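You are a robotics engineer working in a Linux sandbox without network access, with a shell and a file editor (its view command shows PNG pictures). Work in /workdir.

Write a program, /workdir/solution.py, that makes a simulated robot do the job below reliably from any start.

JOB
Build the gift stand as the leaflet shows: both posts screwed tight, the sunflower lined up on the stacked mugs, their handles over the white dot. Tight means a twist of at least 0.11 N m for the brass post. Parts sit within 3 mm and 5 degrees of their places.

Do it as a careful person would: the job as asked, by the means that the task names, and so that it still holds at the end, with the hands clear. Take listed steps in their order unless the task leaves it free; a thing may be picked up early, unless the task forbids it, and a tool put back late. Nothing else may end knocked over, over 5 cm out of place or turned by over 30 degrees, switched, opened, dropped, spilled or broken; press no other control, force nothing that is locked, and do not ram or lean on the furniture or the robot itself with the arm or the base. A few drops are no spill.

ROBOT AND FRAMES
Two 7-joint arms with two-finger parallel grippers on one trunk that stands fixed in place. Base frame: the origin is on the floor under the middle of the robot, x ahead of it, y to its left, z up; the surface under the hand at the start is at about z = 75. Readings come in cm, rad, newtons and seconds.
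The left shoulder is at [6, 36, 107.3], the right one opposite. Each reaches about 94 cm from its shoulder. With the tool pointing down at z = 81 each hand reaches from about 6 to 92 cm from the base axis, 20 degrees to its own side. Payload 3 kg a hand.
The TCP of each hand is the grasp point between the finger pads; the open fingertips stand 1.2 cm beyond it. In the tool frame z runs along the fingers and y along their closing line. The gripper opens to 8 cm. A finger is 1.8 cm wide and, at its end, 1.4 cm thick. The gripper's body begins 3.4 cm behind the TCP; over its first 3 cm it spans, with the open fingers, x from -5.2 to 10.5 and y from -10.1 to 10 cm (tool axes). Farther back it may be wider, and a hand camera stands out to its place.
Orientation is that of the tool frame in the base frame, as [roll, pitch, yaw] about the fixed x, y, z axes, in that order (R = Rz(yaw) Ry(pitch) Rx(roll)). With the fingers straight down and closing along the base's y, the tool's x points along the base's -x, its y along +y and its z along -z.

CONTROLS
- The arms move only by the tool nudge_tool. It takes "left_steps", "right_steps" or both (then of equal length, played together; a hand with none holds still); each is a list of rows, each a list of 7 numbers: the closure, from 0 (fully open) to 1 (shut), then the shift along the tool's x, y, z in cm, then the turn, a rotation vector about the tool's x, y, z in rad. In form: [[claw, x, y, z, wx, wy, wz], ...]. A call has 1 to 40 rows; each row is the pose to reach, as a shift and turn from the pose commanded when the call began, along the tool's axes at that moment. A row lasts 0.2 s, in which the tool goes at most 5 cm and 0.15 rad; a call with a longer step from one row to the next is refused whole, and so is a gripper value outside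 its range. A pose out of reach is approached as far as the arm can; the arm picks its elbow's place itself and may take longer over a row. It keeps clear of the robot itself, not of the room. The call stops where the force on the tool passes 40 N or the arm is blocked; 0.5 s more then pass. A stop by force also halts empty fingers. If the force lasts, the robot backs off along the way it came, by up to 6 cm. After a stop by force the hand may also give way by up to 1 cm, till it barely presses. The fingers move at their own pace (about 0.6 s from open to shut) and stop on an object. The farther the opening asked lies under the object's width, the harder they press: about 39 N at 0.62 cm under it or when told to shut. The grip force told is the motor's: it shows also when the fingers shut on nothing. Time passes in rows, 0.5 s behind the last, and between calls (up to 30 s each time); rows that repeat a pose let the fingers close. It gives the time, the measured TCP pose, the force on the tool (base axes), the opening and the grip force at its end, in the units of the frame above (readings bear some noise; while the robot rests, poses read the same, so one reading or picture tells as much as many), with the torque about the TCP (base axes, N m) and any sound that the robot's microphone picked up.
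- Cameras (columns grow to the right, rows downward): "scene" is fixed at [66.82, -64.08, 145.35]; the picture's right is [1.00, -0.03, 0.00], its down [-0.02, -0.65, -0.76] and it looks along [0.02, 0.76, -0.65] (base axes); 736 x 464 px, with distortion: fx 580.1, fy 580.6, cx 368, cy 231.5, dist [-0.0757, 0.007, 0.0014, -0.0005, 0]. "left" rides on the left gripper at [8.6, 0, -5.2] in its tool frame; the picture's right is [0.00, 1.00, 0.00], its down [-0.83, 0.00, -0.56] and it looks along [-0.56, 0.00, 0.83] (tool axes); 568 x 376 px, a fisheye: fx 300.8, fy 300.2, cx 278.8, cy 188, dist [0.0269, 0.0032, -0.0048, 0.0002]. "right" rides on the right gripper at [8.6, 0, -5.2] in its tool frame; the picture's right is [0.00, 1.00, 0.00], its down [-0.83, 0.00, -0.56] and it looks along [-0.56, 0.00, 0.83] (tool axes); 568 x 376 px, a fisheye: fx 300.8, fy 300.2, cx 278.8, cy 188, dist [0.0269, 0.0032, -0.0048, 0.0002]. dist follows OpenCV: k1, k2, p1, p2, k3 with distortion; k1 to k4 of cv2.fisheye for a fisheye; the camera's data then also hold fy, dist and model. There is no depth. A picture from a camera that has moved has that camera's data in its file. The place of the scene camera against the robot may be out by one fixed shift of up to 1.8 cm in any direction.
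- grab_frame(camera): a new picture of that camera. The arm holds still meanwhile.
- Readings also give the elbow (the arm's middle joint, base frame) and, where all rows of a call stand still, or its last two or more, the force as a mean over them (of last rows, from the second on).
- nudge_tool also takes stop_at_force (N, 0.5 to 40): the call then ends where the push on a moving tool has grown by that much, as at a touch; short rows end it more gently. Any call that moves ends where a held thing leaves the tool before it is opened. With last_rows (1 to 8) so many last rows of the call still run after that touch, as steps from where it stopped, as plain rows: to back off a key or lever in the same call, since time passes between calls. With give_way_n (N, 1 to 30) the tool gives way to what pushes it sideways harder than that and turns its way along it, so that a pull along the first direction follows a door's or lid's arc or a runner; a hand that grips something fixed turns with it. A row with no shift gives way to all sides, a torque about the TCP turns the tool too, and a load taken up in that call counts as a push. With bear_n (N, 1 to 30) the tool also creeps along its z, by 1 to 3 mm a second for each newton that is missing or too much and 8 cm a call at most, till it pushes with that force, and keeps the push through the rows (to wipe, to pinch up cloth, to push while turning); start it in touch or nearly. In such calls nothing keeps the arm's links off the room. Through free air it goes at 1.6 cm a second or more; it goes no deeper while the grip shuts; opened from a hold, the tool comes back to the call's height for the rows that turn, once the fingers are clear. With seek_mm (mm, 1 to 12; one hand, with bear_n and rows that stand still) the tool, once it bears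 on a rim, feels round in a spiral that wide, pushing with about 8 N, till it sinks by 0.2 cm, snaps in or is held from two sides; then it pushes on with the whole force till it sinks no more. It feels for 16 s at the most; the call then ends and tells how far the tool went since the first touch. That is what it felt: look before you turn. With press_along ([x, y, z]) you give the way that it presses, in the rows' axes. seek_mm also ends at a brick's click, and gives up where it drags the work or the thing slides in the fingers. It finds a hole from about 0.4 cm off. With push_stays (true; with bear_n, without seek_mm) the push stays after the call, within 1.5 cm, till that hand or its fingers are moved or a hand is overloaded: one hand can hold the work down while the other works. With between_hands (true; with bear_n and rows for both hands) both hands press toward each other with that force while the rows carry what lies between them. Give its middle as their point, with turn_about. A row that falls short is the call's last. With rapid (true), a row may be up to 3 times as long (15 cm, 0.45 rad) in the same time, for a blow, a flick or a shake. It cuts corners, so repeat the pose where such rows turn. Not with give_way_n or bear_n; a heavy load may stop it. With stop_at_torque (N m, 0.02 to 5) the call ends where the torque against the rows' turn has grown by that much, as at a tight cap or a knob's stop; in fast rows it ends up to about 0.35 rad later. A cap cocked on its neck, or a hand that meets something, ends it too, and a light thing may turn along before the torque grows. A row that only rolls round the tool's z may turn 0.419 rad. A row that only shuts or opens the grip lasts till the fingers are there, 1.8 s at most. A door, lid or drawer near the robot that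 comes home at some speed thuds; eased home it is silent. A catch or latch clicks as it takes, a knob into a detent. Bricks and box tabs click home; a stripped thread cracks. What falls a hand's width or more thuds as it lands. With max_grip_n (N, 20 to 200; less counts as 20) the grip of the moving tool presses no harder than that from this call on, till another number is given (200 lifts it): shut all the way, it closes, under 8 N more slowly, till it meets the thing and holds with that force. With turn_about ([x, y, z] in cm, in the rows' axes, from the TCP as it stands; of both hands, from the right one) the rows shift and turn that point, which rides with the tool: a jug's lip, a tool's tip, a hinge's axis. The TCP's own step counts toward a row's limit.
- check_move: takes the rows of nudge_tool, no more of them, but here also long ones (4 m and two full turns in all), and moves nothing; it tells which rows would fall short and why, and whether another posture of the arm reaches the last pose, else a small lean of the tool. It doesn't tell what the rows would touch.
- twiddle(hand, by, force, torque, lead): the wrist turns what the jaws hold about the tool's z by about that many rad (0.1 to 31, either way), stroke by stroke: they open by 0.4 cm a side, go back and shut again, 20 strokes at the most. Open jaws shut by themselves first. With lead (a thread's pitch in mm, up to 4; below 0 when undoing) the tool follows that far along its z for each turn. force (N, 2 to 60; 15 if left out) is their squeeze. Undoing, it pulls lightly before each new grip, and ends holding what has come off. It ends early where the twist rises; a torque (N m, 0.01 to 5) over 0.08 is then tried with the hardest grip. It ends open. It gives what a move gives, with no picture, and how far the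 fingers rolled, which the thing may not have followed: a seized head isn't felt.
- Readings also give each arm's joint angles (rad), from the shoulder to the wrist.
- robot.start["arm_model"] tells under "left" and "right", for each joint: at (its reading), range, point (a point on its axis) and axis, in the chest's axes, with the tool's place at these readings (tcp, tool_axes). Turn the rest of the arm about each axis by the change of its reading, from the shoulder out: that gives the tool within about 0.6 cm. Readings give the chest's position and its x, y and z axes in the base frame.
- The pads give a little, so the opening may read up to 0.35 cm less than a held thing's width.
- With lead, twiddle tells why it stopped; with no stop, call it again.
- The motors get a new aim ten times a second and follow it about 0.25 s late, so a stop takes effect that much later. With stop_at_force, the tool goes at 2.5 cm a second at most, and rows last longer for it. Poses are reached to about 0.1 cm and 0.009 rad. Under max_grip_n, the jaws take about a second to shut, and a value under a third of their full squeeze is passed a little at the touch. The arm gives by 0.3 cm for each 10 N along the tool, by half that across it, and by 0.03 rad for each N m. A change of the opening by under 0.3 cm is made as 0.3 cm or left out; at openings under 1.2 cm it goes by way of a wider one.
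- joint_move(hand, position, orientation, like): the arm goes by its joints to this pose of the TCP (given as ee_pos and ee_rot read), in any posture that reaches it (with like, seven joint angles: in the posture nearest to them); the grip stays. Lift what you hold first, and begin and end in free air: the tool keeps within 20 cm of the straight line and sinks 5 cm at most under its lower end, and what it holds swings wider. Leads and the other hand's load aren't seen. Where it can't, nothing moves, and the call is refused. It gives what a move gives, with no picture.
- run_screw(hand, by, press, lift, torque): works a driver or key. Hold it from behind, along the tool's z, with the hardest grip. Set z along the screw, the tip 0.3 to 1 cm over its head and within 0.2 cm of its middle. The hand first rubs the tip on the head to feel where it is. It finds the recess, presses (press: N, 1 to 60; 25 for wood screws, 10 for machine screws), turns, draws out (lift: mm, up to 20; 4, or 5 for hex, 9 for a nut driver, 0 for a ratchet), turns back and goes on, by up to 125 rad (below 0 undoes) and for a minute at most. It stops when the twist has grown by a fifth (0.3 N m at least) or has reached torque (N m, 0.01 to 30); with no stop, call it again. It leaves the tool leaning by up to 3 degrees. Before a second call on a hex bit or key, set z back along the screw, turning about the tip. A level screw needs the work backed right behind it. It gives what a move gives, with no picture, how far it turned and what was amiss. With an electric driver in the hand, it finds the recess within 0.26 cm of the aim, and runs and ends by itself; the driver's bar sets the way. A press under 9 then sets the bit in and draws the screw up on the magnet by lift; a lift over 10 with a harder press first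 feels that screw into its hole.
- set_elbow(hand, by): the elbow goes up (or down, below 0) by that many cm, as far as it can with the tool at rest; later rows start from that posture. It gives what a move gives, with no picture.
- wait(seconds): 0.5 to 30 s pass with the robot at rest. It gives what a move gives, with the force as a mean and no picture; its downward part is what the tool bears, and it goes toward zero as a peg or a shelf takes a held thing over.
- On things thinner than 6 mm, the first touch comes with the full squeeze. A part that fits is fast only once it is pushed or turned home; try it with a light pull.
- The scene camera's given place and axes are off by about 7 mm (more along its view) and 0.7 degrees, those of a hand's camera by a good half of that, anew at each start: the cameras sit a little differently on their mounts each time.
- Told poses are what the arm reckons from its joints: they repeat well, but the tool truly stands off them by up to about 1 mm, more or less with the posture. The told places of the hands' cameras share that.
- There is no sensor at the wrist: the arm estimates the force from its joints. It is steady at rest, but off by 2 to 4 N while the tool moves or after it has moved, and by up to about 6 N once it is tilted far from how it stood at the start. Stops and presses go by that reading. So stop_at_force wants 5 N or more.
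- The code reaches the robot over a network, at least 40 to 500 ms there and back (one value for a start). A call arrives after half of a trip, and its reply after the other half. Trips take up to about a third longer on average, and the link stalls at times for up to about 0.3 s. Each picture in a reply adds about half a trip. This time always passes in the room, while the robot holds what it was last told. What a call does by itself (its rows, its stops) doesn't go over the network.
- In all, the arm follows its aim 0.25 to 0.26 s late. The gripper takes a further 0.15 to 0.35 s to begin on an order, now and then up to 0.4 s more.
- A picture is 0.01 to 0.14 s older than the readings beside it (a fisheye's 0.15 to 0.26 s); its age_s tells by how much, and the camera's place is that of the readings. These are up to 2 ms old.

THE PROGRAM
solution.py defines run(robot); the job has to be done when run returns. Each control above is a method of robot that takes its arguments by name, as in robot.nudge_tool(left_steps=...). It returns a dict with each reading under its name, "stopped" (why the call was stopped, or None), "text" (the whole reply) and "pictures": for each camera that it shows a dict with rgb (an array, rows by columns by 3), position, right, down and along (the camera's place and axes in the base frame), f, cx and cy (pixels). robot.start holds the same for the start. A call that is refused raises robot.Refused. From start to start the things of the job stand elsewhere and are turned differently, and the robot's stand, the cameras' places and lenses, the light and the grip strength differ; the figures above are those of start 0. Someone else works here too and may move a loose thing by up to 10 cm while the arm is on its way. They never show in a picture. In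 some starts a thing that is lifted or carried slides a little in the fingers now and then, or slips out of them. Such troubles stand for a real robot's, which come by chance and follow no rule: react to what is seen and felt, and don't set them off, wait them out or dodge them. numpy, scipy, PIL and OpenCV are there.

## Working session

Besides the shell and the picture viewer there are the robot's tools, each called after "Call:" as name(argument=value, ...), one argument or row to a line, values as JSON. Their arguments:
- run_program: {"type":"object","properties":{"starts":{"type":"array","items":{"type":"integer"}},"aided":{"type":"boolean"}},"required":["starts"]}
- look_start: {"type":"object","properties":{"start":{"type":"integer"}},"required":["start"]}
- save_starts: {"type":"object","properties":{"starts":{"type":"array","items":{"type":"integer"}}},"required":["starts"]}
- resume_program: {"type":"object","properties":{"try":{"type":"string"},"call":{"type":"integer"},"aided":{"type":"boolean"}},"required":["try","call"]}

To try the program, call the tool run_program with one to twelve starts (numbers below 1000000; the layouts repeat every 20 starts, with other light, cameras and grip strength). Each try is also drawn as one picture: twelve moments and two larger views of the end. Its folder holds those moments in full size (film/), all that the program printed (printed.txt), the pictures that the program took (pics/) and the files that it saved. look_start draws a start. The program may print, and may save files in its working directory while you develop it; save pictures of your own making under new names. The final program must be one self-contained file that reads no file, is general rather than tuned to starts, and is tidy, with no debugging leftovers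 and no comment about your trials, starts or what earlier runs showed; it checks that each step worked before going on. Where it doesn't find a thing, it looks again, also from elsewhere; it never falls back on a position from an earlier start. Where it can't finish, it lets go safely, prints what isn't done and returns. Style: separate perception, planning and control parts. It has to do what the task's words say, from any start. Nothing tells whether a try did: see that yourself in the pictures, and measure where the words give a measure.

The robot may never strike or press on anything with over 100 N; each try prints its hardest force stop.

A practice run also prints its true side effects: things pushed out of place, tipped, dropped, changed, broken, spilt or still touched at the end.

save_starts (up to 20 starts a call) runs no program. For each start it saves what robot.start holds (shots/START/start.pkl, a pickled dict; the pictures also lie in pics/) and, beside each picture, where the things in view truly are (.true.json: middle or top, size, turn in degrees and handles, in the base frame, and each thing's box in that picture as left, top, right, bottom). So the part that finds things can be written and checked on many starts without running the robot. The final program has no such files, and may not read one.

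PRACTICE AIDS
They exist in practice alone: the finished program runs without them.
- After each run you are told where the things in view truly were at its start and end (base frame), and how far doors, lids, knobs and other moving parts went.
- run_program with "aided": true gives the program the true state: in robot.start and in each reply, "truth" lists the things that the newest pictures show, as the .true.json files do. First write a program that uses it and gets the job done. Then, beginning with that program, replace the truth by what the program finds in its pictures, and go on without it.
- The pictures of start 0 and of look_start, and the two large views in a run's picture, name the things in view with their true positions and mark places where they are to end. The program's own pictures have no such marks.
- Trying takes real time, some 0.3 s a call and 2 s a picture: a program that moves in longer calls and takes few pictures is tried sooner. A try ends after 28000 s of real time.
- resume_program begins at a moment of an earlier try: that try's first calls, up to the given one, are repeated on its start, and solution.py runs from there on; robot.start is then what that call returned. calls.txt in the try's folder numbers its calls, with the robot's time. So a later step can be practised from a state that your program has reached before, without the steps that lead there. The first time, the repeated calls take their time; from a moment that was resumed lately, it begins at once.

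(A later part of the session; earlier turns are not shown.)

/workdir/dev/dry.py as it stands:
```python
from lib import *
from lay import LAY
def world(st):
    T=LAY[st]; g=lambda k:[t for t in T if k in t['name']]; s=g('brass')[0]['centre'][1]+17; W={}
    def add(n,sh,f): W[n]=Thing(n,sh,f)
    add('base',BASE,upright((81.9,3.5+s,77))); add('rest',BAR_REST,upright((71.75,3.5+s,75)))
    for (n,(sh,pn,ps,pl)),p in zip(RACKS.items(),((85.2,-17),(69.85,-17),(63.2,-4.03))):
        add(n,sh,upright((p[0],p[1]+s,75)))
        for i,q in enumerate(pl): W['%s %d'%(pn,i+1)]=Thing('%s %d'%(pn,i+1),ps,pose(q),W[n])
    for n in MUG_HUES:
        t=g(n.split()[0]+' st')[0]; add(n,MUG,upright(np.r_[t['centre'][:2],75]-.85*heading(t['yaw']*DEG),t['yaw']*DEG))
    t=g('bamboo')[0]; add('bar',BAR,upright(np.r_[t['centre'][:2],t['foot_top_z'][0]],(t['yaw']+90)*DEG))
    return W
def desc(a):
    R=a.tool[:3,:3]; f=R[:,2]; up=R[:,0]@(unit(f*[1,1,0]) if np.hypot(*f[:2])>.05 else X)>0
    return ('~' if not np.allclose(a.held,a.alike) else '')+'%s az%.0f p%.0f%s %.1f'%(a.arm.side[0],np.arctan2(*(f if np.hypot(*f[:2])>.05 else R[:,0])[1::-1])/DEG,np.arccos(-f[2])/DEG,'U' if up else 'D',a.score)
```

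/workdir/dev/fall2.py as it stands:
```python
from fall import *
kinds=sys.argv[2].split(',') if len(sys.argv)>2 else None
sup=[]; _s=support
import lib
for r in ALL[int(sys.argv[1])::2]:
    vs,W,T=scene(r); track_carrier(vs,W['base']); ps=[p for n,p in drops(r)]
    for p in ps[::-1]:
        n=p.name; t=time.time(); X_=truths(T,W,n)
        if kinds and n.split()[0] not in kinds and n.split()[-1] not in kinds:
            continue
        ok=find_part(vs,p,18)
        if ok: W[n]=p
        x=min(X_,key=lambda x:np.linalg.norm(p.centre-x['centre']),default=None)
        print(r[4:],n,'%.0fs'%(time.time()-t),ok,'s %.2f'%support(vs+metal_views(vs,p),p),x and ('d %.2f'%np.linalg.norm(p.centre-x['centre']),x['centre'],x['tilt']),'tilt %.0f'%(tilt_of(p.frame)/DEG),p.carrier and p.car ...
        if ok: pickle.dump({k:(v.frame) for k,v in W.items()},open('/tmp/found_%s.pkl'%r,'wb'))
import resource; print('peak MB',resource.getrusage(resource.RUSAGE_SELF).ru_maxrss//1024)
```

```bash
cd /workdir; pkill -f fall2.py; wc -l src/*.py dev/*.py; cat src/i_job.py
```

```text
   109 src/a_geometry.py
   213 src/b_shapes.py
    95 src/c_kit.py
    27 src/c_robot.py
   287 src/d_vision.py
   355 src/e_scene.py
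   141 src/f_arm.py
   439 src/g_plan.py
   214 src/h_control.py
   430 src/i_job.py
    55 dev/base.py
    14 dev/calv.py
    35 dev/cam.py
    41 dev/data.py
    16 dev/dry.py
    22 dev/e1.py
    19 dev/e2.py
     8 dev/ed.py
    50 dev/evalp.py
    24 dev/evs.py
    46 dev/fake.py
    30 dev/fall.py
    16 dev/fall2.py
    16 dev/hand.py
    63 dev/hand0.py
    48 dev/hand1.py
    92 dev/hooks.py
    27 dev/kin.py
    12 dev/lay.py
    36 dev/lib.py
    11 dev/mk.py
    11 dev/mont.py
    38 dev/pfit.py
    18 dev/putv.py
    25 dev/rep.py
    19 dev/replay.py
    25 dev/resc.py
    14 dev/scal.py
     6 dev/see.py
     7 dev/show.py
    29 dev/shp.py
    17 dev/surv.py
    11 dev/top.py
    20 dev/vw.py
    19 dev/why.py
    65 dev/x_drop.py
    16 dev/x_twist.py
  3331 total


# ======================================================================================
# The job
# ======================================================================================

PLACE_SLACK, TURN_SLACK = 0.3, 4.3 * DEG
FAIR_SCORE, WORTHWHILE = 1.25, 0.3
PATIENCE, MOST_SEARCHES, MOST_SEATINGS, LEAST_BELIEF = 8, 4, 4, 0.4
DITHER = [(0, 0), (0, 0), (0, 1), (0, -1), (1, 0), (-1, 0), (1, 1), (-1, -1), (1, -1), (-1, 1), (0, 2), (0, -2)]


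def is_off(part, place):
    angle = tilt_of(part.frame) if part.shape is POST else gap(part.frame, place.frame)[1]
    return np.linalg.norm(part.centre - place.centre) > PLACE_SLACK or angle > TURN_SLACK


class Job:
    """things is what is known to be on the table; placed gives the place of each part that is on the stand."""

    def __init__(self, robot):
        self.robot, self.mount = robot, Offset()
        self.hands = {arm: Hand(robot, arm) for arm in ARMS}
        self.things, self.placed, self.area = {}, {}, None
        self.tried, self.lost, self.loose_post, self.seatings = [], [], None, collections.Counter()

    @property
    def base(self):
        return self.things["base"]

    @property
    def table(self):
        """The table's height or, until that is known, a height that is well above the things on it."""
        return self.base.position[2] - BASE_HEIGHT if self.things else TABLE_GUESS[2] + 22

    def room(self, without=None, moved=(), more=()):
        """The room without one thing, with some parts as if they were moved, and with more things."""
        things = {**self.things, **{part.name: part for part in moved}}
        return Room(self.table, [*(things[name] for name in things if not without or name != without.name), *more])

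    def partner(self, hand):
        return next(other for other in self.hands.values() if other is not hand)

    def go(self, hand, goal):
        """Brings a hand to a pose; if its posture is in the way or turns out twisted, by way of its parking."""
        room = self.room(hand.load, more=self.partner(hand).parts())
        if not hand.travel(goal, room) or hand.twisted():
            aside = parking(hand.arm, hand.aim)
            if hand.travel(aside, room) or hand.twisted():
                hand.untwist(aside)
            if not hand.travel(goal, room):
                raise Mishap(f"the {hand.arm.side} arm has no clear way")

    def park(self, hand):
        goal = parking(hand.arm, hand.aim)
        if gap(hand.aim, goal)[0] > 1:
            self.go(hand, goal)

    def lead(self, hand, goal):
        """Brings a hand to a pose, once the other one is out of its way."""
        self.park(self.partner(hand))
        self.go(hand, goal)

    # Looking

    def look(self, hand=None):
        """A view from a hand's camera, once the hand rests, or from the fixed camera."""
        if hand:
            hand.rest()
        camera = hand.arm.side if hand else "scene"
        picture = self.robot.grab_frame(camera=camera)["pictures"][camera]
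        arms = [part for other in self.hands.values() for part in other.parts()]
        return View(picture, hand and hand.frame, (hand or self).mount, arms, self.things)

    def inspect(self, hands, carrier):
        """Views from some hands, None being the fixed camera; a carrier is refitted to them."""
        views = [self.look(hand) for hand in hands]
        if carrier and track_carrier(views, carrier) < 0.25:
            raise Mishap(f"the {carrier.name} does not show")
        return views

    def watch(self, hand, access):
        """Brings the other hand to where it sees a hand's load and its place from the side; gives it if it could."""
        watcher, load = self.partner(hand), hand.load
        tool = access.frame @ inverse(load.local)
        room = self.room(more=[*hand.parts(), *hand.parts(tool), *hand.parts(shifted(tool, access.retreat))])
        blockers = [*hand.parts(), *(thing for thing in self.things.values() if thing is not load)]
        points = surface_of([load, load.at(access.frame)])[::5]
        for goal in itertools.islice(vantages(watcher.arm, room, blockers, points, tool[:3, 1]), 4):
            with contextlib.suppress(Mishap):
                self.go(watcher, goal)
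                watcher.grip(FULL_OPENING)
                return watcher

    def overview(self, centre):
        """Views from those lookouts around a centre that the hands get to, and lastly from the fixed camera."""
        views = []
        for arm, hand in self.hands.items():
            for eye, *turn in SURVEYS[arm.side]:
                with contextlib.suppress(Mishap):
                    self.lead(hand, lookout(arm, centre + eye, *turn))
                    hand.grip(FULL_OPENING)
                    views.append(self.look(hand))
            self.park(hand)
        return [*views, self.look()]

    def survey(self):
        """Finds the base, looks over the table around it from both hands, and finds the kit in those views."""
        base = find_base([self.look(hand) for hand in (*self.hands.values(), None)])
        for _ in range(3):
            *views, fixed = self.overview(base.position)
            base = find_base(views or [fixed])
            if len(views) >= 6 and calibrate(views, base):
                break
        else:
            raise Mishap("the base was not found")
        self.things["base"] = base
        find_kit(views, self.things)
        calibrate_fixed(fixed)
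        self.area = self.room().area()

    def search(self, attempt):
        """Looks for what is missing or has been disturbed, from other places and more widely with each attempt."""
        views = self.overview(self.base.position + 4 * Z + 4 * heading(2.4 * (attempt + 1)))
        for name in ("base", *RACKS):
            if name in self.things:
                track_carrier(views, self.things[name])
        known = [part for name, part in self.things.items()
                 if name in PARTS and not (part.shape is POST and name in self.placed)]
        for part in [*self.lost, *(part for part in known if belief(views, part) < LEAST_BELIEF)]:
            if find_part(views, part, min(18 + 8 * attempt, 34)):
                self.things[part.name] = part
                if part.name in self.placed and is_off(part, self.place_of(part)):
                    del self.placed[part.name]
        self.lost = [part for part in self.lost if part.name not in self.things]
        if not self.lost:
            find_kit(views, self.things)
        if missing := [name for name in PARTS if name not in self.things]:
            raise Mishap(f"the {missing[0]} was not found")

    # Handling one part

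    def locate(self, hand, part):
        """Refits a part that a hand is about to grasp; a post on its stud goes by the stand alone."""
        views = self.inspect([hand], part.carrier)
        if part is not self.loose_post:
            if (track_seated(views, part, part.frame) if part.carrier else track_resting(views, part)) < LEAST_BELIEF:
                raise Mishap(f"the {part.name} is not where it was", lost=part)

    def approach(self, part, access):
        """Brings the open fingers around a part; gives the hand."""
        hand, planned = self.hands[access.arm], access.frame
        self.tried.append((access.arm, access.grasp))
        hand.grip(access.grasp.opening)
        self.lead(hand, shifted(access.tool, access.retreat))
        part.frame = planned
        self.locate(hand, part)
        distance, angle = gap(part.frame, planned)
        if distance > 1.0 or angle > 0.2:
            self.tried.clear()
            raise Mishap(f"the {part.name} lies otherwise than planned")
        access.site.part.frame = part.frame @ inverse(access.held)
        hand.slide(shifted(access.tool, access.retreat), 1.0)
        hand.slide(access.tool, force=8.0)
        if gap(hand.frame, access.tool)[0] > 0.4:
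            hand.slide(shifted(access.tool, access.retreat))
            raise Mishap(f"the fingers met something on their way to the {part.name}")
        if access.grasp.low and not hand.stopped:
            hand.slide(shifted(hand.aim, -0.6 * Z), 0.06, TOUCH_FORCE)
        return hand

    def replan(self, hand, access):
        """An access that suits the way in which the part really lies in the fingers."""
        held = replace(access.grasp, tool=inverse(hand.load.local))
        distance, angle = gap(held.tool, access.grasp.tool)
        if distance > 0.4 or angle > 0.06:
            access = access.site.access_as_held(hand.arm, held)
        if not access:
            raise Mishap(f"the {hand.load.name} has slid too far in the fingers")
        return access

    def insert(self, hand, access):
        """Lowers the held part into its seat, watched from two sides; gives the watcher and the access as used."""
        part, seat, hover, watcher = hand.load, access.site.seat, access.site.lift * Z, None

        def tool(shift):
            return shifted(access.frame, shift) @ inverse(part.local)

        def astray():
            distance, angle = gap(hand.aim, tool(hover))
            return distance > 0.7 or angle > 0.06

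        for offset in DITHER:
            if astray():
                self.lead(hand, tool(hover))
                watcher = self.watch(hand, access)
            if track_held(self.inspect([hand, watcher], access.site.part.carrier), part) < 0.3:
                raise Mishap(f"the {part.name} does not show in the fingers")
            access = self.replan(hand, access)
            if not astray():
                if hand.lower(tool([*np.multiply(offset, seat.play), 0]), seat):
                    return watcher, access
                hand.slide(tool(hover), 0.4, 2 * TOUCH_FORCE)
        raise Mishap(f"the {part.name} does not go into its seat")

    def put(self, hand, access):
        """Seats the held part and lets go of it; tells whether it is then seen to sit there."""
        part, site = hand.load, access.site
        watcher, access = self.insert(hand, access)
        if site.seat.sway:
            lean = (access.frame @ inverse(access.alike))[:3, 2] - site.part.frame[:3, 2]
            hand.slide(shifted(hand.aim, site.seat.sway * unit(lean)))
        hand.release(access.grasp.release, access.retreat)
        part.frame = part.frame @ inverse(access.alike)
        part.ride(site.part.carrier)
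        views = self.inspect([hand, watcher], part.carrier)
        seated = part.at(shifted(site.part.frame, site.seat.rest * Z))
        if track_seated(views, part, seated.frame) < LEAST_BELIEF:
            raise Mishap(f"the {part.name} did not stay where it was put", lost=part)
        return not is_off(part, seated)

    def put_back(self, hand, access):
        """Puts the held part where it was taken from or, failing that, sets it down there by feel."""
        part = hand.load
        try:
            track_held([self.look(hand), self.look()], part)
            self.put(hand, self.replan(hand, access))
        except Mishap:
            if not hand.load:
                raise
            self.lead(hand, shifted(access.tool, (access.site.lift + SLIDE_ROOM) * Z))
            hand.set_down(self.table)
            raise Mishap(f"the {part.name} had to be set down", lost=part) from None

    def carry(self, part, way):
        """Takes a part and puts it; tells whether it sits well. If that fails, puts it back."""
        hand, grasp = self.approach(part, way.pick), way.pick.grasp
        hand.grip(0.0)
        if abs(hand.width - grasp.width + 0.1) > 0.35:
            hand.release(grasp.opening, way.pick.retreat)
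            raise Mishap(f"the fingers did not get hold of the {part.name}", lost=None if part.carrier else part)
        hand.take(part, grasp)
        try:
            if not hand.slide(shifted(hand.aim, way.pick.site.lift * Z), force=15.0):
                raise Mishap(f"the {part.name} did not come free")
            sits = self.put(hand, way.put)
        except Mishap:
            if hand.load:
                self.put_back(hand, way.pick)
            raise
        self.tried.clear()
        return sits

    def screw(self, post):
        """Runs a post down its thread, and strokes on until the fingers slip on it with more twist than is asked."""
        arc = stroke_of(Site(self.room(post), post, grasps=SCREW_GRASPS, doubted=self.tried, lift=0.1))
        if not arc:
            raise Mishap(f"no arm can turn the {post.name}")
        hand = self.approach(post, arc[0])
        path = [turned(hand.aim, -Z * STROKE_STEP * index, apply(post.frame, POST_HOLD))
                for index in range(2 * len(arc) - 1)]
        while len(path) > 5 and not hand.reaches(path):
            path = path[:-2]
        try:
            tight = hand.tighten(path, arc[0].grasp)
        finally:
            hand.release(arc[0].grasp.opening, min(arc, key=lambda way: gap(way.tool, hand.frame)[1]).retreat)
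        if not tight:
            raise Mishap(f"the {post.name} did not get tight")
        post.local, self.loose_post = self.placed[post.name], None
        self.tried.clear()
        self.inspect([hand], self.base)

    def draw_out(self, bar):
        """Drags a bar that no grasp gets at to where one does; tells whether there was a way to."""
        drag = drag_of(self.room(bar), bar, self.area)
        if drag:
            hand = self.hands[drag.arm]
            hand.grip(0.0)
            self.lead(hand, shifted(drag.tool, STAND_OFF * Z))
            hand.drag(drag)
            bar.frame = shifted(bar.frame, drag.shift)
            if track_resting([self.look(hand), self.look()], bar) < LEAST_BELIEF:
                raise Mishap("the bar did not follow the fingers", lost=bar)
        return drag is not None

    # The leaflet's steps

    def place_of(self, part):
        return Thing(part.name, part.shape, self.placed[part.name], self.things[step_of(part.name).carrier])

    def places(self, step):
        """A step's places that are not yet done, each as a part in it."""
        like, taken = self.things[step.names[0]], [self.placed[name] for name in step.names if name in self.placed]
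        return [Thing(like.name, like.shape, place, self.things[step.carrier])
                for place in step.places if not any(place is other for other in taken)]

    def source(self, part, moved=()):
        return Site(self.room(part, moved), part, doubted=self.tried)

    def target(self, part, place, moved=()):
        return Site(self.room(part, moved), place, HANDLING[part.shape].seat, HANDLING[part.shape].leeway)

    def moves(self, parts, places, moved=()):
        """For each of the places, the best move of each of some like parts to it."""
        sources = {part: self.source(part, moved) for part in parts}
        targets = [self.target(parts[0], place, moved) for place in places]
        return [[Move(part, source, target, next(transfers(source, target), None)) for part, source in sources.items()]
                for target in targets]

    def next_move(self, parts, places):
        """The best move to the hardest place or, of the last two, the first of the best pair of moves."""
        def pair_score(move):
            last = self.moves([part for part in parts if part is not move.part],
                              [place for place in places if place.local is not move.target.part.local],
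                              [move.part.at(move.target.part.frame)])[0][0]
            return joint_score(move.score, last.score), move.score

        table = self.moves(parts, places)
        if len(parts) == 2:
            return max(itertools.chain(*table), key=lambda move: (move.way is not None, *pair_score(move)))
        return min((max(row, key=lambda move: move.score) for row in table), key=lambda move: move.score)

    def stray_move(self, part, parts, places):
        """The best move of a part that has left its rack, to a place that no other one of some parts is in."""
        places = [place for place in places
                  if all(np.linalg.norm(place.centre - other.centre) > 1.5 for other in parts if other is not part)]
        if tilt_of(part.frame) > 0.3:
            moves = rescues(self.room(part), part, places, self.tried)
        else:
            moves = itertools.chain(*self.moves([part], places))
        return max(moves, key=lambda move: move.score)

    def stage(self, part, source, target, score):
        """Moves a part to a spot from where it goes to the target with a clearly better score, if there is one."""
        way = stopover(source, target, self.area)
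        if way and way.score > score + WORTHWHILE:
            self.carry(part, way)
            return True

    def make_way(self, step):
        """Moves to a stopover each later part that would be hard to get at once a step's parts are on the stand."""
        coming = [self.things[name].at(place.frame) for name, place in zip(step.names, self.places(step))]
        for later in STEPS[STEPS.index(step) + 1:]:
            part = self.things[later.names[0]]
            if part.shape in (MUG, BAR) and (score := self.source(part, coming).best()) < FAIR_SCORE:
                if (source := self.source(part)).best() > score + WORTHWHILE:
                    self.stage(part, source, self.target(part, self.places(later)[0], coming), score)

    def advance(self, move):
        """Brings a part to its place or, where it is hard to get there, nearer to that."""
        part, place = move.part, move.target.part.local
        if move.score < FAIR_SCORE and part.shape in (MUG, BAR):
            if self.stage(part, move.source, move.target, move.score):
                return
        if not move.way:
            if part.shape is BAR and self.draw_out(part):
                return
            raise Mishap(f"no grasp brings the {part.name} to its place")
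        sits = self.carry(part, move.way)
        self.seatings[part.name] += 1
        if (sits or self.seatings[part.name] >= MOST_SEATINGS) and not move.way.pick.grasp.low:
            self.placed[part.name] = place
            if not sits:
                print(f"The {part.name} may sit a little off its place.")
            if part.shape is POST:
                self.loose_post, part.local = part, shifted(place, move.target.seat.rest * Z)

    def work_on(self, step):
        if self.loose_post:
            self.screw(self.loose_post)
            return
        parts = [self.things[name] for name in step.names if name not in self.placed]
        if len(parts) == len(step.names):
            self.make_way(step)
        strays = [part for part in parts if part.shape in LOW_HOLDS and not (part.carrier and part.carrier.name in RACKS)]
        if strays:
            self.advance(self.stray_move(strays[0], parts, self.places(step)))
        else:
            self.advance(self.next_move(parts, self.places(step)))

    def undone(self):
        return [name for name in PARTS if name not in self.placed or self.things[name] is self.loose_post]

    def note_loss(self, part):
        """Takes a part off the known things, and lifts the hand that had it."""
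        self.lost.append(self.things.pop(part.name))
        hand = min(self.hands.values(), key=lambda hand: np.linalg.norm(hand.frame[:3, 3] - part.centre))
        hand.slide(shifted(hand.aim, 6 * Z), force=10.0)

    def build(self):
        """Works on the first step that is not done, again and again, till all are done or one is given up."""
        rounds, mishaps, searches = collections.Counter(), collections.Counter(), 0
        while undone := self.undone():
            step = step_of(undone[0])
            rounds[step] += 1
            if rounds[step] > 3 * PATIENCE:
                raise Mishap(f"the {undone[0]} gets no nearer to its place")
            try:
                if any(name not in self.things for name in PARTS):
                    searches += 1
                    self.search(searches - 1)
                else:
                    searches = 0
                    self.work_on(step)
            except Mishap as mishap:
                mishaps[step] += 1
                if mishaps[step] > PATIENCE or searches >= MOST_SEARCHES or any(hand.load for hand in self.hands.values()):
                    raise
                if mishap.lost:
                    self.note_loss(mishap.lost)

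    def finish(self):
        """Sets down what is still held, and takes the hands away."""
        for hand in self.hands.values():
            if hand.load:
                hand.set_down(self.table)
        for hand in self.hands.values():
            self.park(hand)


def run(robot):
    job = Job(robot)
    for stages in ((job.survey, job.build), (job.finish,)):
        try:
            for stage in stages:
                stage()
        except (Mishap, robot.Refused) as trouble:
            print(f"Stopped: {trouble}.")
    print(f"Not done: {', '.join(job.undone())}." if job.undone() else "The gift stand is built.")
```

```bash
cd /workdir; cat dev/hooks.py dev/mk.py dev/fake.py dev/x_drop.py
```

```text
# ---- dev hooks
import pickle, time, base64, traceback, zlib
np.set_printoptions(precision=2, suppress=True, linewidth=200)
def tw(f): return np.r_[f[:3, 3], rotvec_of(f) / DEG].round(2)
SHAPES = {k: v for k, v in list(globals().items()) if isinstance(v, Shape)}
def sname(sh): return next((k for k, v in SHAPES.items() if v is sh), None) or [(s.low, s.high, s.round) for s in sh.solids]
def unname(n): return SHAPES[n] if isinstance(n, str) else Shape([Solid(*s) for s in n])
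class Spy:
    def __init__(s, robot): s.robot, s.n, s.t, s.truth, s.log = robot, CALL0, 0, None, open('log.txt', 'w')
    def __getattr__(s, k):
        f = getattr(s.robot, k)
        if k in ('start', 'Refused'): return f
        def call(**kw):
            s.n += 1
            if s.t > 2100: raise SystemError('dev time cap')
            r = f(**kw); s.text = [l for l in r.get('text', '').split('\n') if not l.startswith(('left_', 'right_', 'chest', 'time')) or 'angles' in l]; s.t = r.get('time_s', s.t); s.truth = r.get('truth') or s.truth
            side = next((x for x in ('left', 'right') if x + '_steps' in kw), None)
            if k == 'check_move':
                if 'fall short' in r['text']: say('check:', r['text'][:300].replace('\n', ' '))
            elif side:
                rows = kw[side + '_steps']
                say('   ', side[0], len(rows), 'c%.2f' % rows[-1][0], {a: b for a, b in kw.items() if 'steps' not in a} or '', r[side + '_ee_pos'], 'F', r[side + '_force'], 'T', r[side + '_wrist_torque'], 'w', r[side + '_grip_width'], 'J', np.round(r[side + '_joint angles'], 1), 'E%.0f' % np.linalg.norm(r[side + '_elbow'] - ARMS[side == 'right'].posture(pose(r[side + '_ee_pos'], Rotation.from_euler('xyz', r[side + '_ee_rot']).as_matrix())).elbow), (r['stopped'] or '').replace('the force on the tool changed by as much as was asked; the commanded pose now lies on the row\'s line, as far along as the tool got', 'force'), *[l for l in r['text'].split('\n') if 'sound' in l or 'hear' in l])
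            return r
        return call
def say(*a):
    print('#%d %.0fs' % (SPY.n, SPY.t), *a, file=SPY.log, flush=True)
def state(job):
    return dict(things={n: (sname(t.shape), t.frame) for n, t in job.things.items()}, mount=job.mount.frame, riding={n: t.carrier.name for n, t in job.things.items() if isinstance(t.carrier, Thing)},
                rest={k: v for k, v in vars(job).items() if k not in ('robot', 'mount', 'hands', 'things', 'tried', 'loose_post')}, loose=job.loose_post and job.loose_post.name,
                hands={a.side: dict(mount=h.mount.frame, aim=h.aim, tool=h.frame, width=h.width, opening=h.opening, load=h.load and (h.load.name, h.load.local)) for a, h in job.hands.items()})
def restore(job, S):
    job.things.update({n: Thing(n, unname(s), f) for n, (s, f) in S['things'].items()}); job.mount.frame = S['mount']; vars(job).update(S['rest'])
    for a, h in job.hands.items():
        d = S['hands'][a.side]; h.mount.frame, h.aim, h.opening = d['mount'], d['aim'], d['opening']
    for n, c in S['riding'].items(): job.things[n].ride(job.things[c])
    job.placed = {n: next(q for st in STEPS for q in st.places if np.allclose(p, q)) for n, p in job.placed.items()}; job.loose_post = job.things.get(S.get('loose'))
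def truth_of(t):
    key = t.name.split()[0] + (' st' if 'mug' in t.name else '')
    c = [x for x in SPY.truth or [] if key.replace('bar', 'bamboo bar').replace('post', 'brass post') in x['name']]
    if not c: return ''
    x = min(c, key=lambda x: np.linalg.norm(np.array(x['centre']) - t.centre))
    return 'TRUE %s yaw %s tilt %s z %s' % (x['centre'], x['yaw'], x.get('tilt'), x.get('foot_top_z'))
def hook(owner, name, before=None, after=None):
    f = owner[name] if isinstance(owner, dict) else getattr(owner, name)
    def g(*a, **k):
        x = before(*a, **k) if before else None
        r = f(*a, **k)
        if after: after(r, x, *a, **k)
        return r
    owner.__setitem__(name, g) if isinstance(owner, dict) else setattr(owner, name, g)
def desc(a):
    R = a.tool[:3, :3]; f = R[:, 2]; up = R[:, 0] @ (unit(f * [1, 1, 0]) if np.hypot(*f[:2]) > .05 else X) > 0
    return '%s az%.0f p%.0f%s w%.1f s%.1f' % (a.arm.side[0], np.arctan2(*(f if np.hypot(*f[:2]) > .05 else R[:, 0])[1::-1]) / DEG, np.arccos(min(1, -f[2])) / DEG, 'U' if up else 'D', a.grasp.width, a.score)
def save_view(v, _, job, hand=None):
    pickle.dump(dict(pic=v.picture, cam=hand.arm.side if hand else 'scene', state=state(job), truth=SPY.truth), open('v%04d.pkl' % SPY.n, 'wb'))
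def checkpoint(job, step):
    pickle.dump(state(job), open('s%04d.pkl' % SPY.n, 'wb')); say('STEP', step.names[0], 'cpu %.0f' % time.process_time())
    if STOP_AT and STOP_AT in step.names[0]: raise SystemError('dev stop')
hook(Job, 'look', None, save_view)
hook(Job, 'work_on', checkpoint)
hook(Job, 'approach', lambda j, p, a: say('approach', p.name, desc(a)))
hook(Job, 'put', lambda j, h, a, *r: say('put', h.load.name, desc(a), tw(a.frame), 'w', h.width))
hook(Job, 'draw_out', lambda j, b: say('draw_out'))
hook(Hand, 'lower', None, lambda r, _, h, g, s: say('lower', r, 'dz %.2f' % (h.frame[2, 3] - g[2, 3]), 'F', h.force))
hook(Job, 'watch', None, lambda r, _, j, h, a: say('watch', r and ((r.frame @ CAMERA)[:3, 3] - h.load.centre).round()))
hook(globals(), 'track_seated', None, lambda r, _, v, p, e: say('seated', p.name, '%.2f' % r, 'off', np.r_[p.centre - p.at(e).centre, tw(inverse(e) @ p.frame)[3:]].round(2), truth_of(p)))
hook(globals(), 'find_kit', lambda v, t: set(t), lambda r, had, v, t: had != {'base'} and say('found', [(n, tw(t[n].frame)) for n in t if n not in had]))
hook(globals(), 'track_resting', lambda v, p, *a: p.frame, lambda r, f, v, p, *a: say('resting', p.name, '%.2f' % r, tw(p.frame), 'moved', tw(inverse(f) @ p.frame), truth_of(p)))
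hook(globals(), 'track_held', lambda v, p: p.frame, lambda r, f, v, p: say('held', p.name, '%.2f' % r, tw(p.frame), 'moved', tw(inverse(f) @ p.frame), truth_of(p)))
hook(globals(), 'track_carrier', lambda v, b: b.frame, lambda r, f, v, b: say('carrier', b.name, '%.2f' % r, tw(b.frame), 'moved', tw(inverse(f) @ b.frame)[[0, 1, 2, 5]], [x.offset.frame[:3, 3] for x in v[1:]], truth_of(b)))
hook(globals(), 'contest', lambda v, p, rs: [round(evidence(v, r)) for r in rs], lambda r, e, v, p, rs: say('contest', e))
hook(Hand, 'play', None, lambda r, _, h, p, *a, **k: r or h.stopped or say('SHORT', np.round(gap(p[-1], h.frame), 2), SPY.text))
hook(Hand, 'untwist', lambda h, g: h.joints, lambda r, j, h, g: say('UNTWIST', j, h.joints))
TW = []
hook(Hand, 'stroke', None, lambda r, _, h, *a: TW.append('%.1f,%.1f,%.2f' % tuple(r)))
hook(Hand, 'tighten', lambda *a: TW.clear(), lambda r, _, h, p, g: say('tighten', r, len(p), 'drift', (h.aim[:3, 3] - min(p, key=lambda t: gap(t, h.aim)[1])[:3, 3]), *TW))
hook(Mishap, '__init__', lambda e, m, **k: (say('MISHAP', m), print('#%d' % SPY.n, 'MISHAP', m)))
_survey, _run = Job.survey, run
def survey(job):
    if STATE: return restore(job, pickle.loads(zlib.decompress(base64.b64decode(STATE))))
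    _survey(job)
    for n, t in job.things.items(): say(n, tw(t.frame))
    say('mounts', tw(job.mount.frame), *[tw(h.mount.frame) for h in job.hands.values()])
Job.survey = survey
def run(robot):
    global SPY
    SPY = Spy(robot)
    try: _run(SPY)
    except Exception as e: print(repr(e) if isinstance(e, (Mishap, SystemError)) else repr(e)[:150]); say(traceback.format_exc())
    print('calls', SPY.n, 'time', SPY.t, 'cpu %.0f' % time.process_time())
# mk.py [final] | [stop=name] [from=run:call] [extra=file]
import sys,glob,zlib,base64
A=dict(a.split('=') for a in sys.argv[1:] if '=' in a)
s=''.join(open(f).read() for f in sorted(glob.glob('/workdir/src/*.py')))
if 'final' not in sys.argv:
    st,call='',0
    if 'from' in A:
        r,call=A['from'].split(':'); call=int(call); st=base64.b64encode(zlib.compress(open(glob.glob('/workdir/runs/%s*'%r)[0]+'/s%04d.pkl'%call,'rb').read())).decode()
    s+='\nCALL0, STOP_AT, STATE = %d, %r, %r\n'%(call,A.get('stop'),st)+open('/workdir/dev/hooks.py').read()
    if 'extra' in A: s+=open(A['extra']).read()
compile(s,'solution.py','exec'); open('/workdir/solution.py','w').write(s)
# fake.py layouts... : job logic + planning against an ideal robot
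from dry import *
import types
G=globals(); import lib
class Fake:
    class Refused(Exception): pass
    def __init__(s):
        s.p={a.side:parking(a,pose((50,30*a.sign,108),rot(Z*0)@TOOL_DOWN)) for a in ARMS}; s.w={'left':8.,'right':8.}; s.t=0; s.start=s.reply(); s.low=9
    def reply(s):
        r={'stopped':None,'text':''}
        for k,p in s.p.items(): r.update({k+'_ee_pos':p[:3,3],k+'_ee_rot':Rotation.from_matrix(p[:3,:3]).as_euler('xyz'),k+'_force':[0,0,0],k+'_wrist_torque':[0,0,.3*(s.w[k]<2.5)],k+'_grip_width':s.w[k],k+'_joint angles':[0.]*7,k+'_elbow':ARMS[k=='right'].posture(p).elbow})
        return r
    def nudge_tool(s,**kw):
        k='left' if 'left_steps' in kw else 'right'; rows=np.array(kw[k+'_steps']); assert len(rows)<=40
        d=np.diff(np.vstack([np.zeros(7),rows]),axis=0); assert np.linalg.norm(d[:,1:4],axis=1).max()<=5 and np.linalg.norm(d[:,4:],axis=1).max()<=.15,(np.linalg.norm(d[:,4:],axis=1).max())
        s.p[k]=s.p[k]@pose(rows[-1,1:4],rot(rows[-1,4:])); s.t+=.2*len(rows)+1
        s.w[k]=8*(1-rows[-1,0]) if rows[-1,0]<1 else (s.job.tried[-1][1].width-.1 if s.job.tried else 0)
        return s.reply()
    def wait(s,seconds): s.t+=seconds+.4; return s.reply()
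    def check_move(s,**kw): s.t+=.4; return s.reply()
def trial(st,W=None):
    R=Fake(); job=R.job=Job(R); job.things.update(W or world(st)); out=[]; t0=time.time()
    job.things['leaflet']=Thing('leaflet',LEAFLET,pose((99,job.base.position[1],75),rot(Y*LEAFLET_LEAN)))
    job.area=job.room().area(); job.look=lambda hand=None: hand and hand.rest()
    def rel(v,p,e): p.frame=e; return 1
    lib.track_carrier=lib.track_resting=lib.track_held=lambda *a:1; lib.track_seated=rel
    carry,screw,draw=job.carry,job.screw,job.draw_out
    def c(p,w):
        seat=w.put.site.seat
        if seat is TABLE_SEAT or w.score<1.6 or '-v' in sys.argv: out.append('%s%s[%s > %s]'%(p.name,' STAGE@%s'%tw(w.put.frame)[[0,1,5]].round() if seat is TABLE_SEAT else '',desc(w.pick),desc(w.put)))
        carry(p,w)
    def d(b):
        p=b.position.copy(); r=draw(b); out.append('DRAG %s %s'%(r,(b.position-p).round(1))); return r
    job.carry,job.draw_out=c,d; watch=job.watch
    def wa(h,a):
        r=watch(h,a)
        if not r or '-v' in sys.argv: out.append('W(%s)'%(r and ((r.frame@CAMERA)[:3,3]-h.load.centre).round() if r else h.load.name))
        return r
    job.watch=wa
    job.recover=lambda m: out.append('MISHAP '+str(m))
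    try: job.build(); job.finish()
    except Mishap as m: out.append('FAIL '+str(m))
    print(st,'cpu',round(time.time()-t0),'sim',round(R.t),'; '.join(out).replace(' mug',''),flush=True)
if __name__=='__main__':
    for st in sys.argv[1:]:
        if st[0]!='-': trial(int(st))

import os, re
START = int(re.findall(r'\d+', os.getcwd())[-1]); RNG = np.random.default_rng(START)
LEAN, SWAY = [(2, .15), (1.5, .25)][START // 20 % 2]
HANDLING[COASTER].seat.sway = SWAY
HANDLING[COASTER].leeway = [(pose(high * Z, rot(X * lean * DEG)), -high) for high in (0, 0.5) for lean in (-LEAN, LEAN)]
_release = Hand.release
def release(h, opening, retreat):
    if h.load and h.load.shape is COASTER:
        a = h.wrench(); h.unload(); h.grip(opening); say('contact', a - h.wrench())
    _release(h, opening, retreat)
Hand.release = release
def drop(job, part, place, early):
    picks = job.source(part).leading(12)
    if not picks: return say('no way', part.name)
    pick = max(picks, key=lambda a: a.score)
    hand = job.approach(part, pick); hand.grip(0.0); hand.take(part, pick.grasp)
    path = None
    if not early:
        hand.slide(shifted(hand.aim, pick.site.lift * Z), force=15.0); job.park(job.partner(hand))
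        goal = shifted(hand.aim, place.position + (HANDLING[part.shape].seat.rim + HOVER) * Z - part.position)
        goal = between(hand.aim, goal, RNG.uniform(.3, .9))
        goal[2, 3] = np.clip(goal[2, 3], hand.aim[2, 3], hand.aim[2, 3] + 6) + 2; goal[0, 3] = min(goal[0, 3], 78); goal[1, 3] = .5 * goal[1, 3] + .5 * hand.aim[1, 3]
        way = next(routes(job.room(part, more=job.partner(hand).parts()), hand.arm, hand.aim, goal, hand.width, part), None)
        path = way and hand.along(way)
        path = path and path[:max(4, int(RNG.uniform(.75, 1.05) * len(path)))]
    if not path or len(path) < 3:
        path = [shifted(hand.aim, z * Z) for z in np.arange(.5, RNG.uniform(.7, 1) * pick.site.lift + 1.6, .5)]
    hand.play(path[:-3]); hand.unload(); hand.play(path[-3:], [min(8, hand.width + .8)] * 3)
    part.frame = hand.frame @ inverse(pick.grasp.tool)
    say('DROP', part.name, 'early' if early else 'late', tw(part.frame))
    job.things.pop(part.name); hand.slide(shifted(hand.aim, 6 * Z), force=10.0)
def build(job):
    step = STEPS[5]
    for n in range(3):
        try: job.work_on(step)
        except Mishap as m:
            if any(h.load for h in job.hands.values()): raise
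            name = next((x for x in step.names if x in str(m)), None)
            if name and job.things[name].carrier is job.base:
                job.placed[name] = min(step.places, key=lambda q: gap(job.base.frame @ q, job.things[name].frame)[0])
            elif m.lost: job.things.pop(m.lost.name); step.names.remove(m.lost.name)
    T = job.things; B = job.base
    bar = STEPS[6].places[0]
    todo = [([T[n] for n in step.names if n not in job.placed], [p.local for p in job.places(step)]),
            ([T[n] for n in STEPS[7].names], [bar @ q for q in STEPS[7].places]), ([T[n] for n in STEPS[7].names], [bar @ q for q in STEPS[7].places]),
            ([T['bar']], [bar]), ([T[n] for n in MUG_HUES], [s.places[0] for s in STEPS[1:5]]), ([T['post 1'], T['post 2']], STEPS[0].places)]
    for parts, places in todo:
        parts = [p for p in parts if p.name in T]
        if not parts: continue
        part = parts[RNG.integers(len(parts))]
        try: drop(job, part, Thing(part.name, part.shape, places[RNG.integers(len(places))], B), RNG.random() < .25)
        except Exception as m:
            say('drop failed', repr(m))
            for h in job.hands.values():
                if h.load: h.unload(); h.grip(8.0)
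    say('VIEWS')
    for hand in job.hands.values():
        hand.grip(FULL_OPENING)
        for eye, *turn in SURVEYS[hand.arm.side]:
            try: job.lead(hand, lookout(hand.arm, job.base.position + 4 * Z + eye, *turn)); job.look(hand)
            except Mishap: pass
    for hand in job.hands.values(): job.park(hand)
    job.look()
Job.build = build
```

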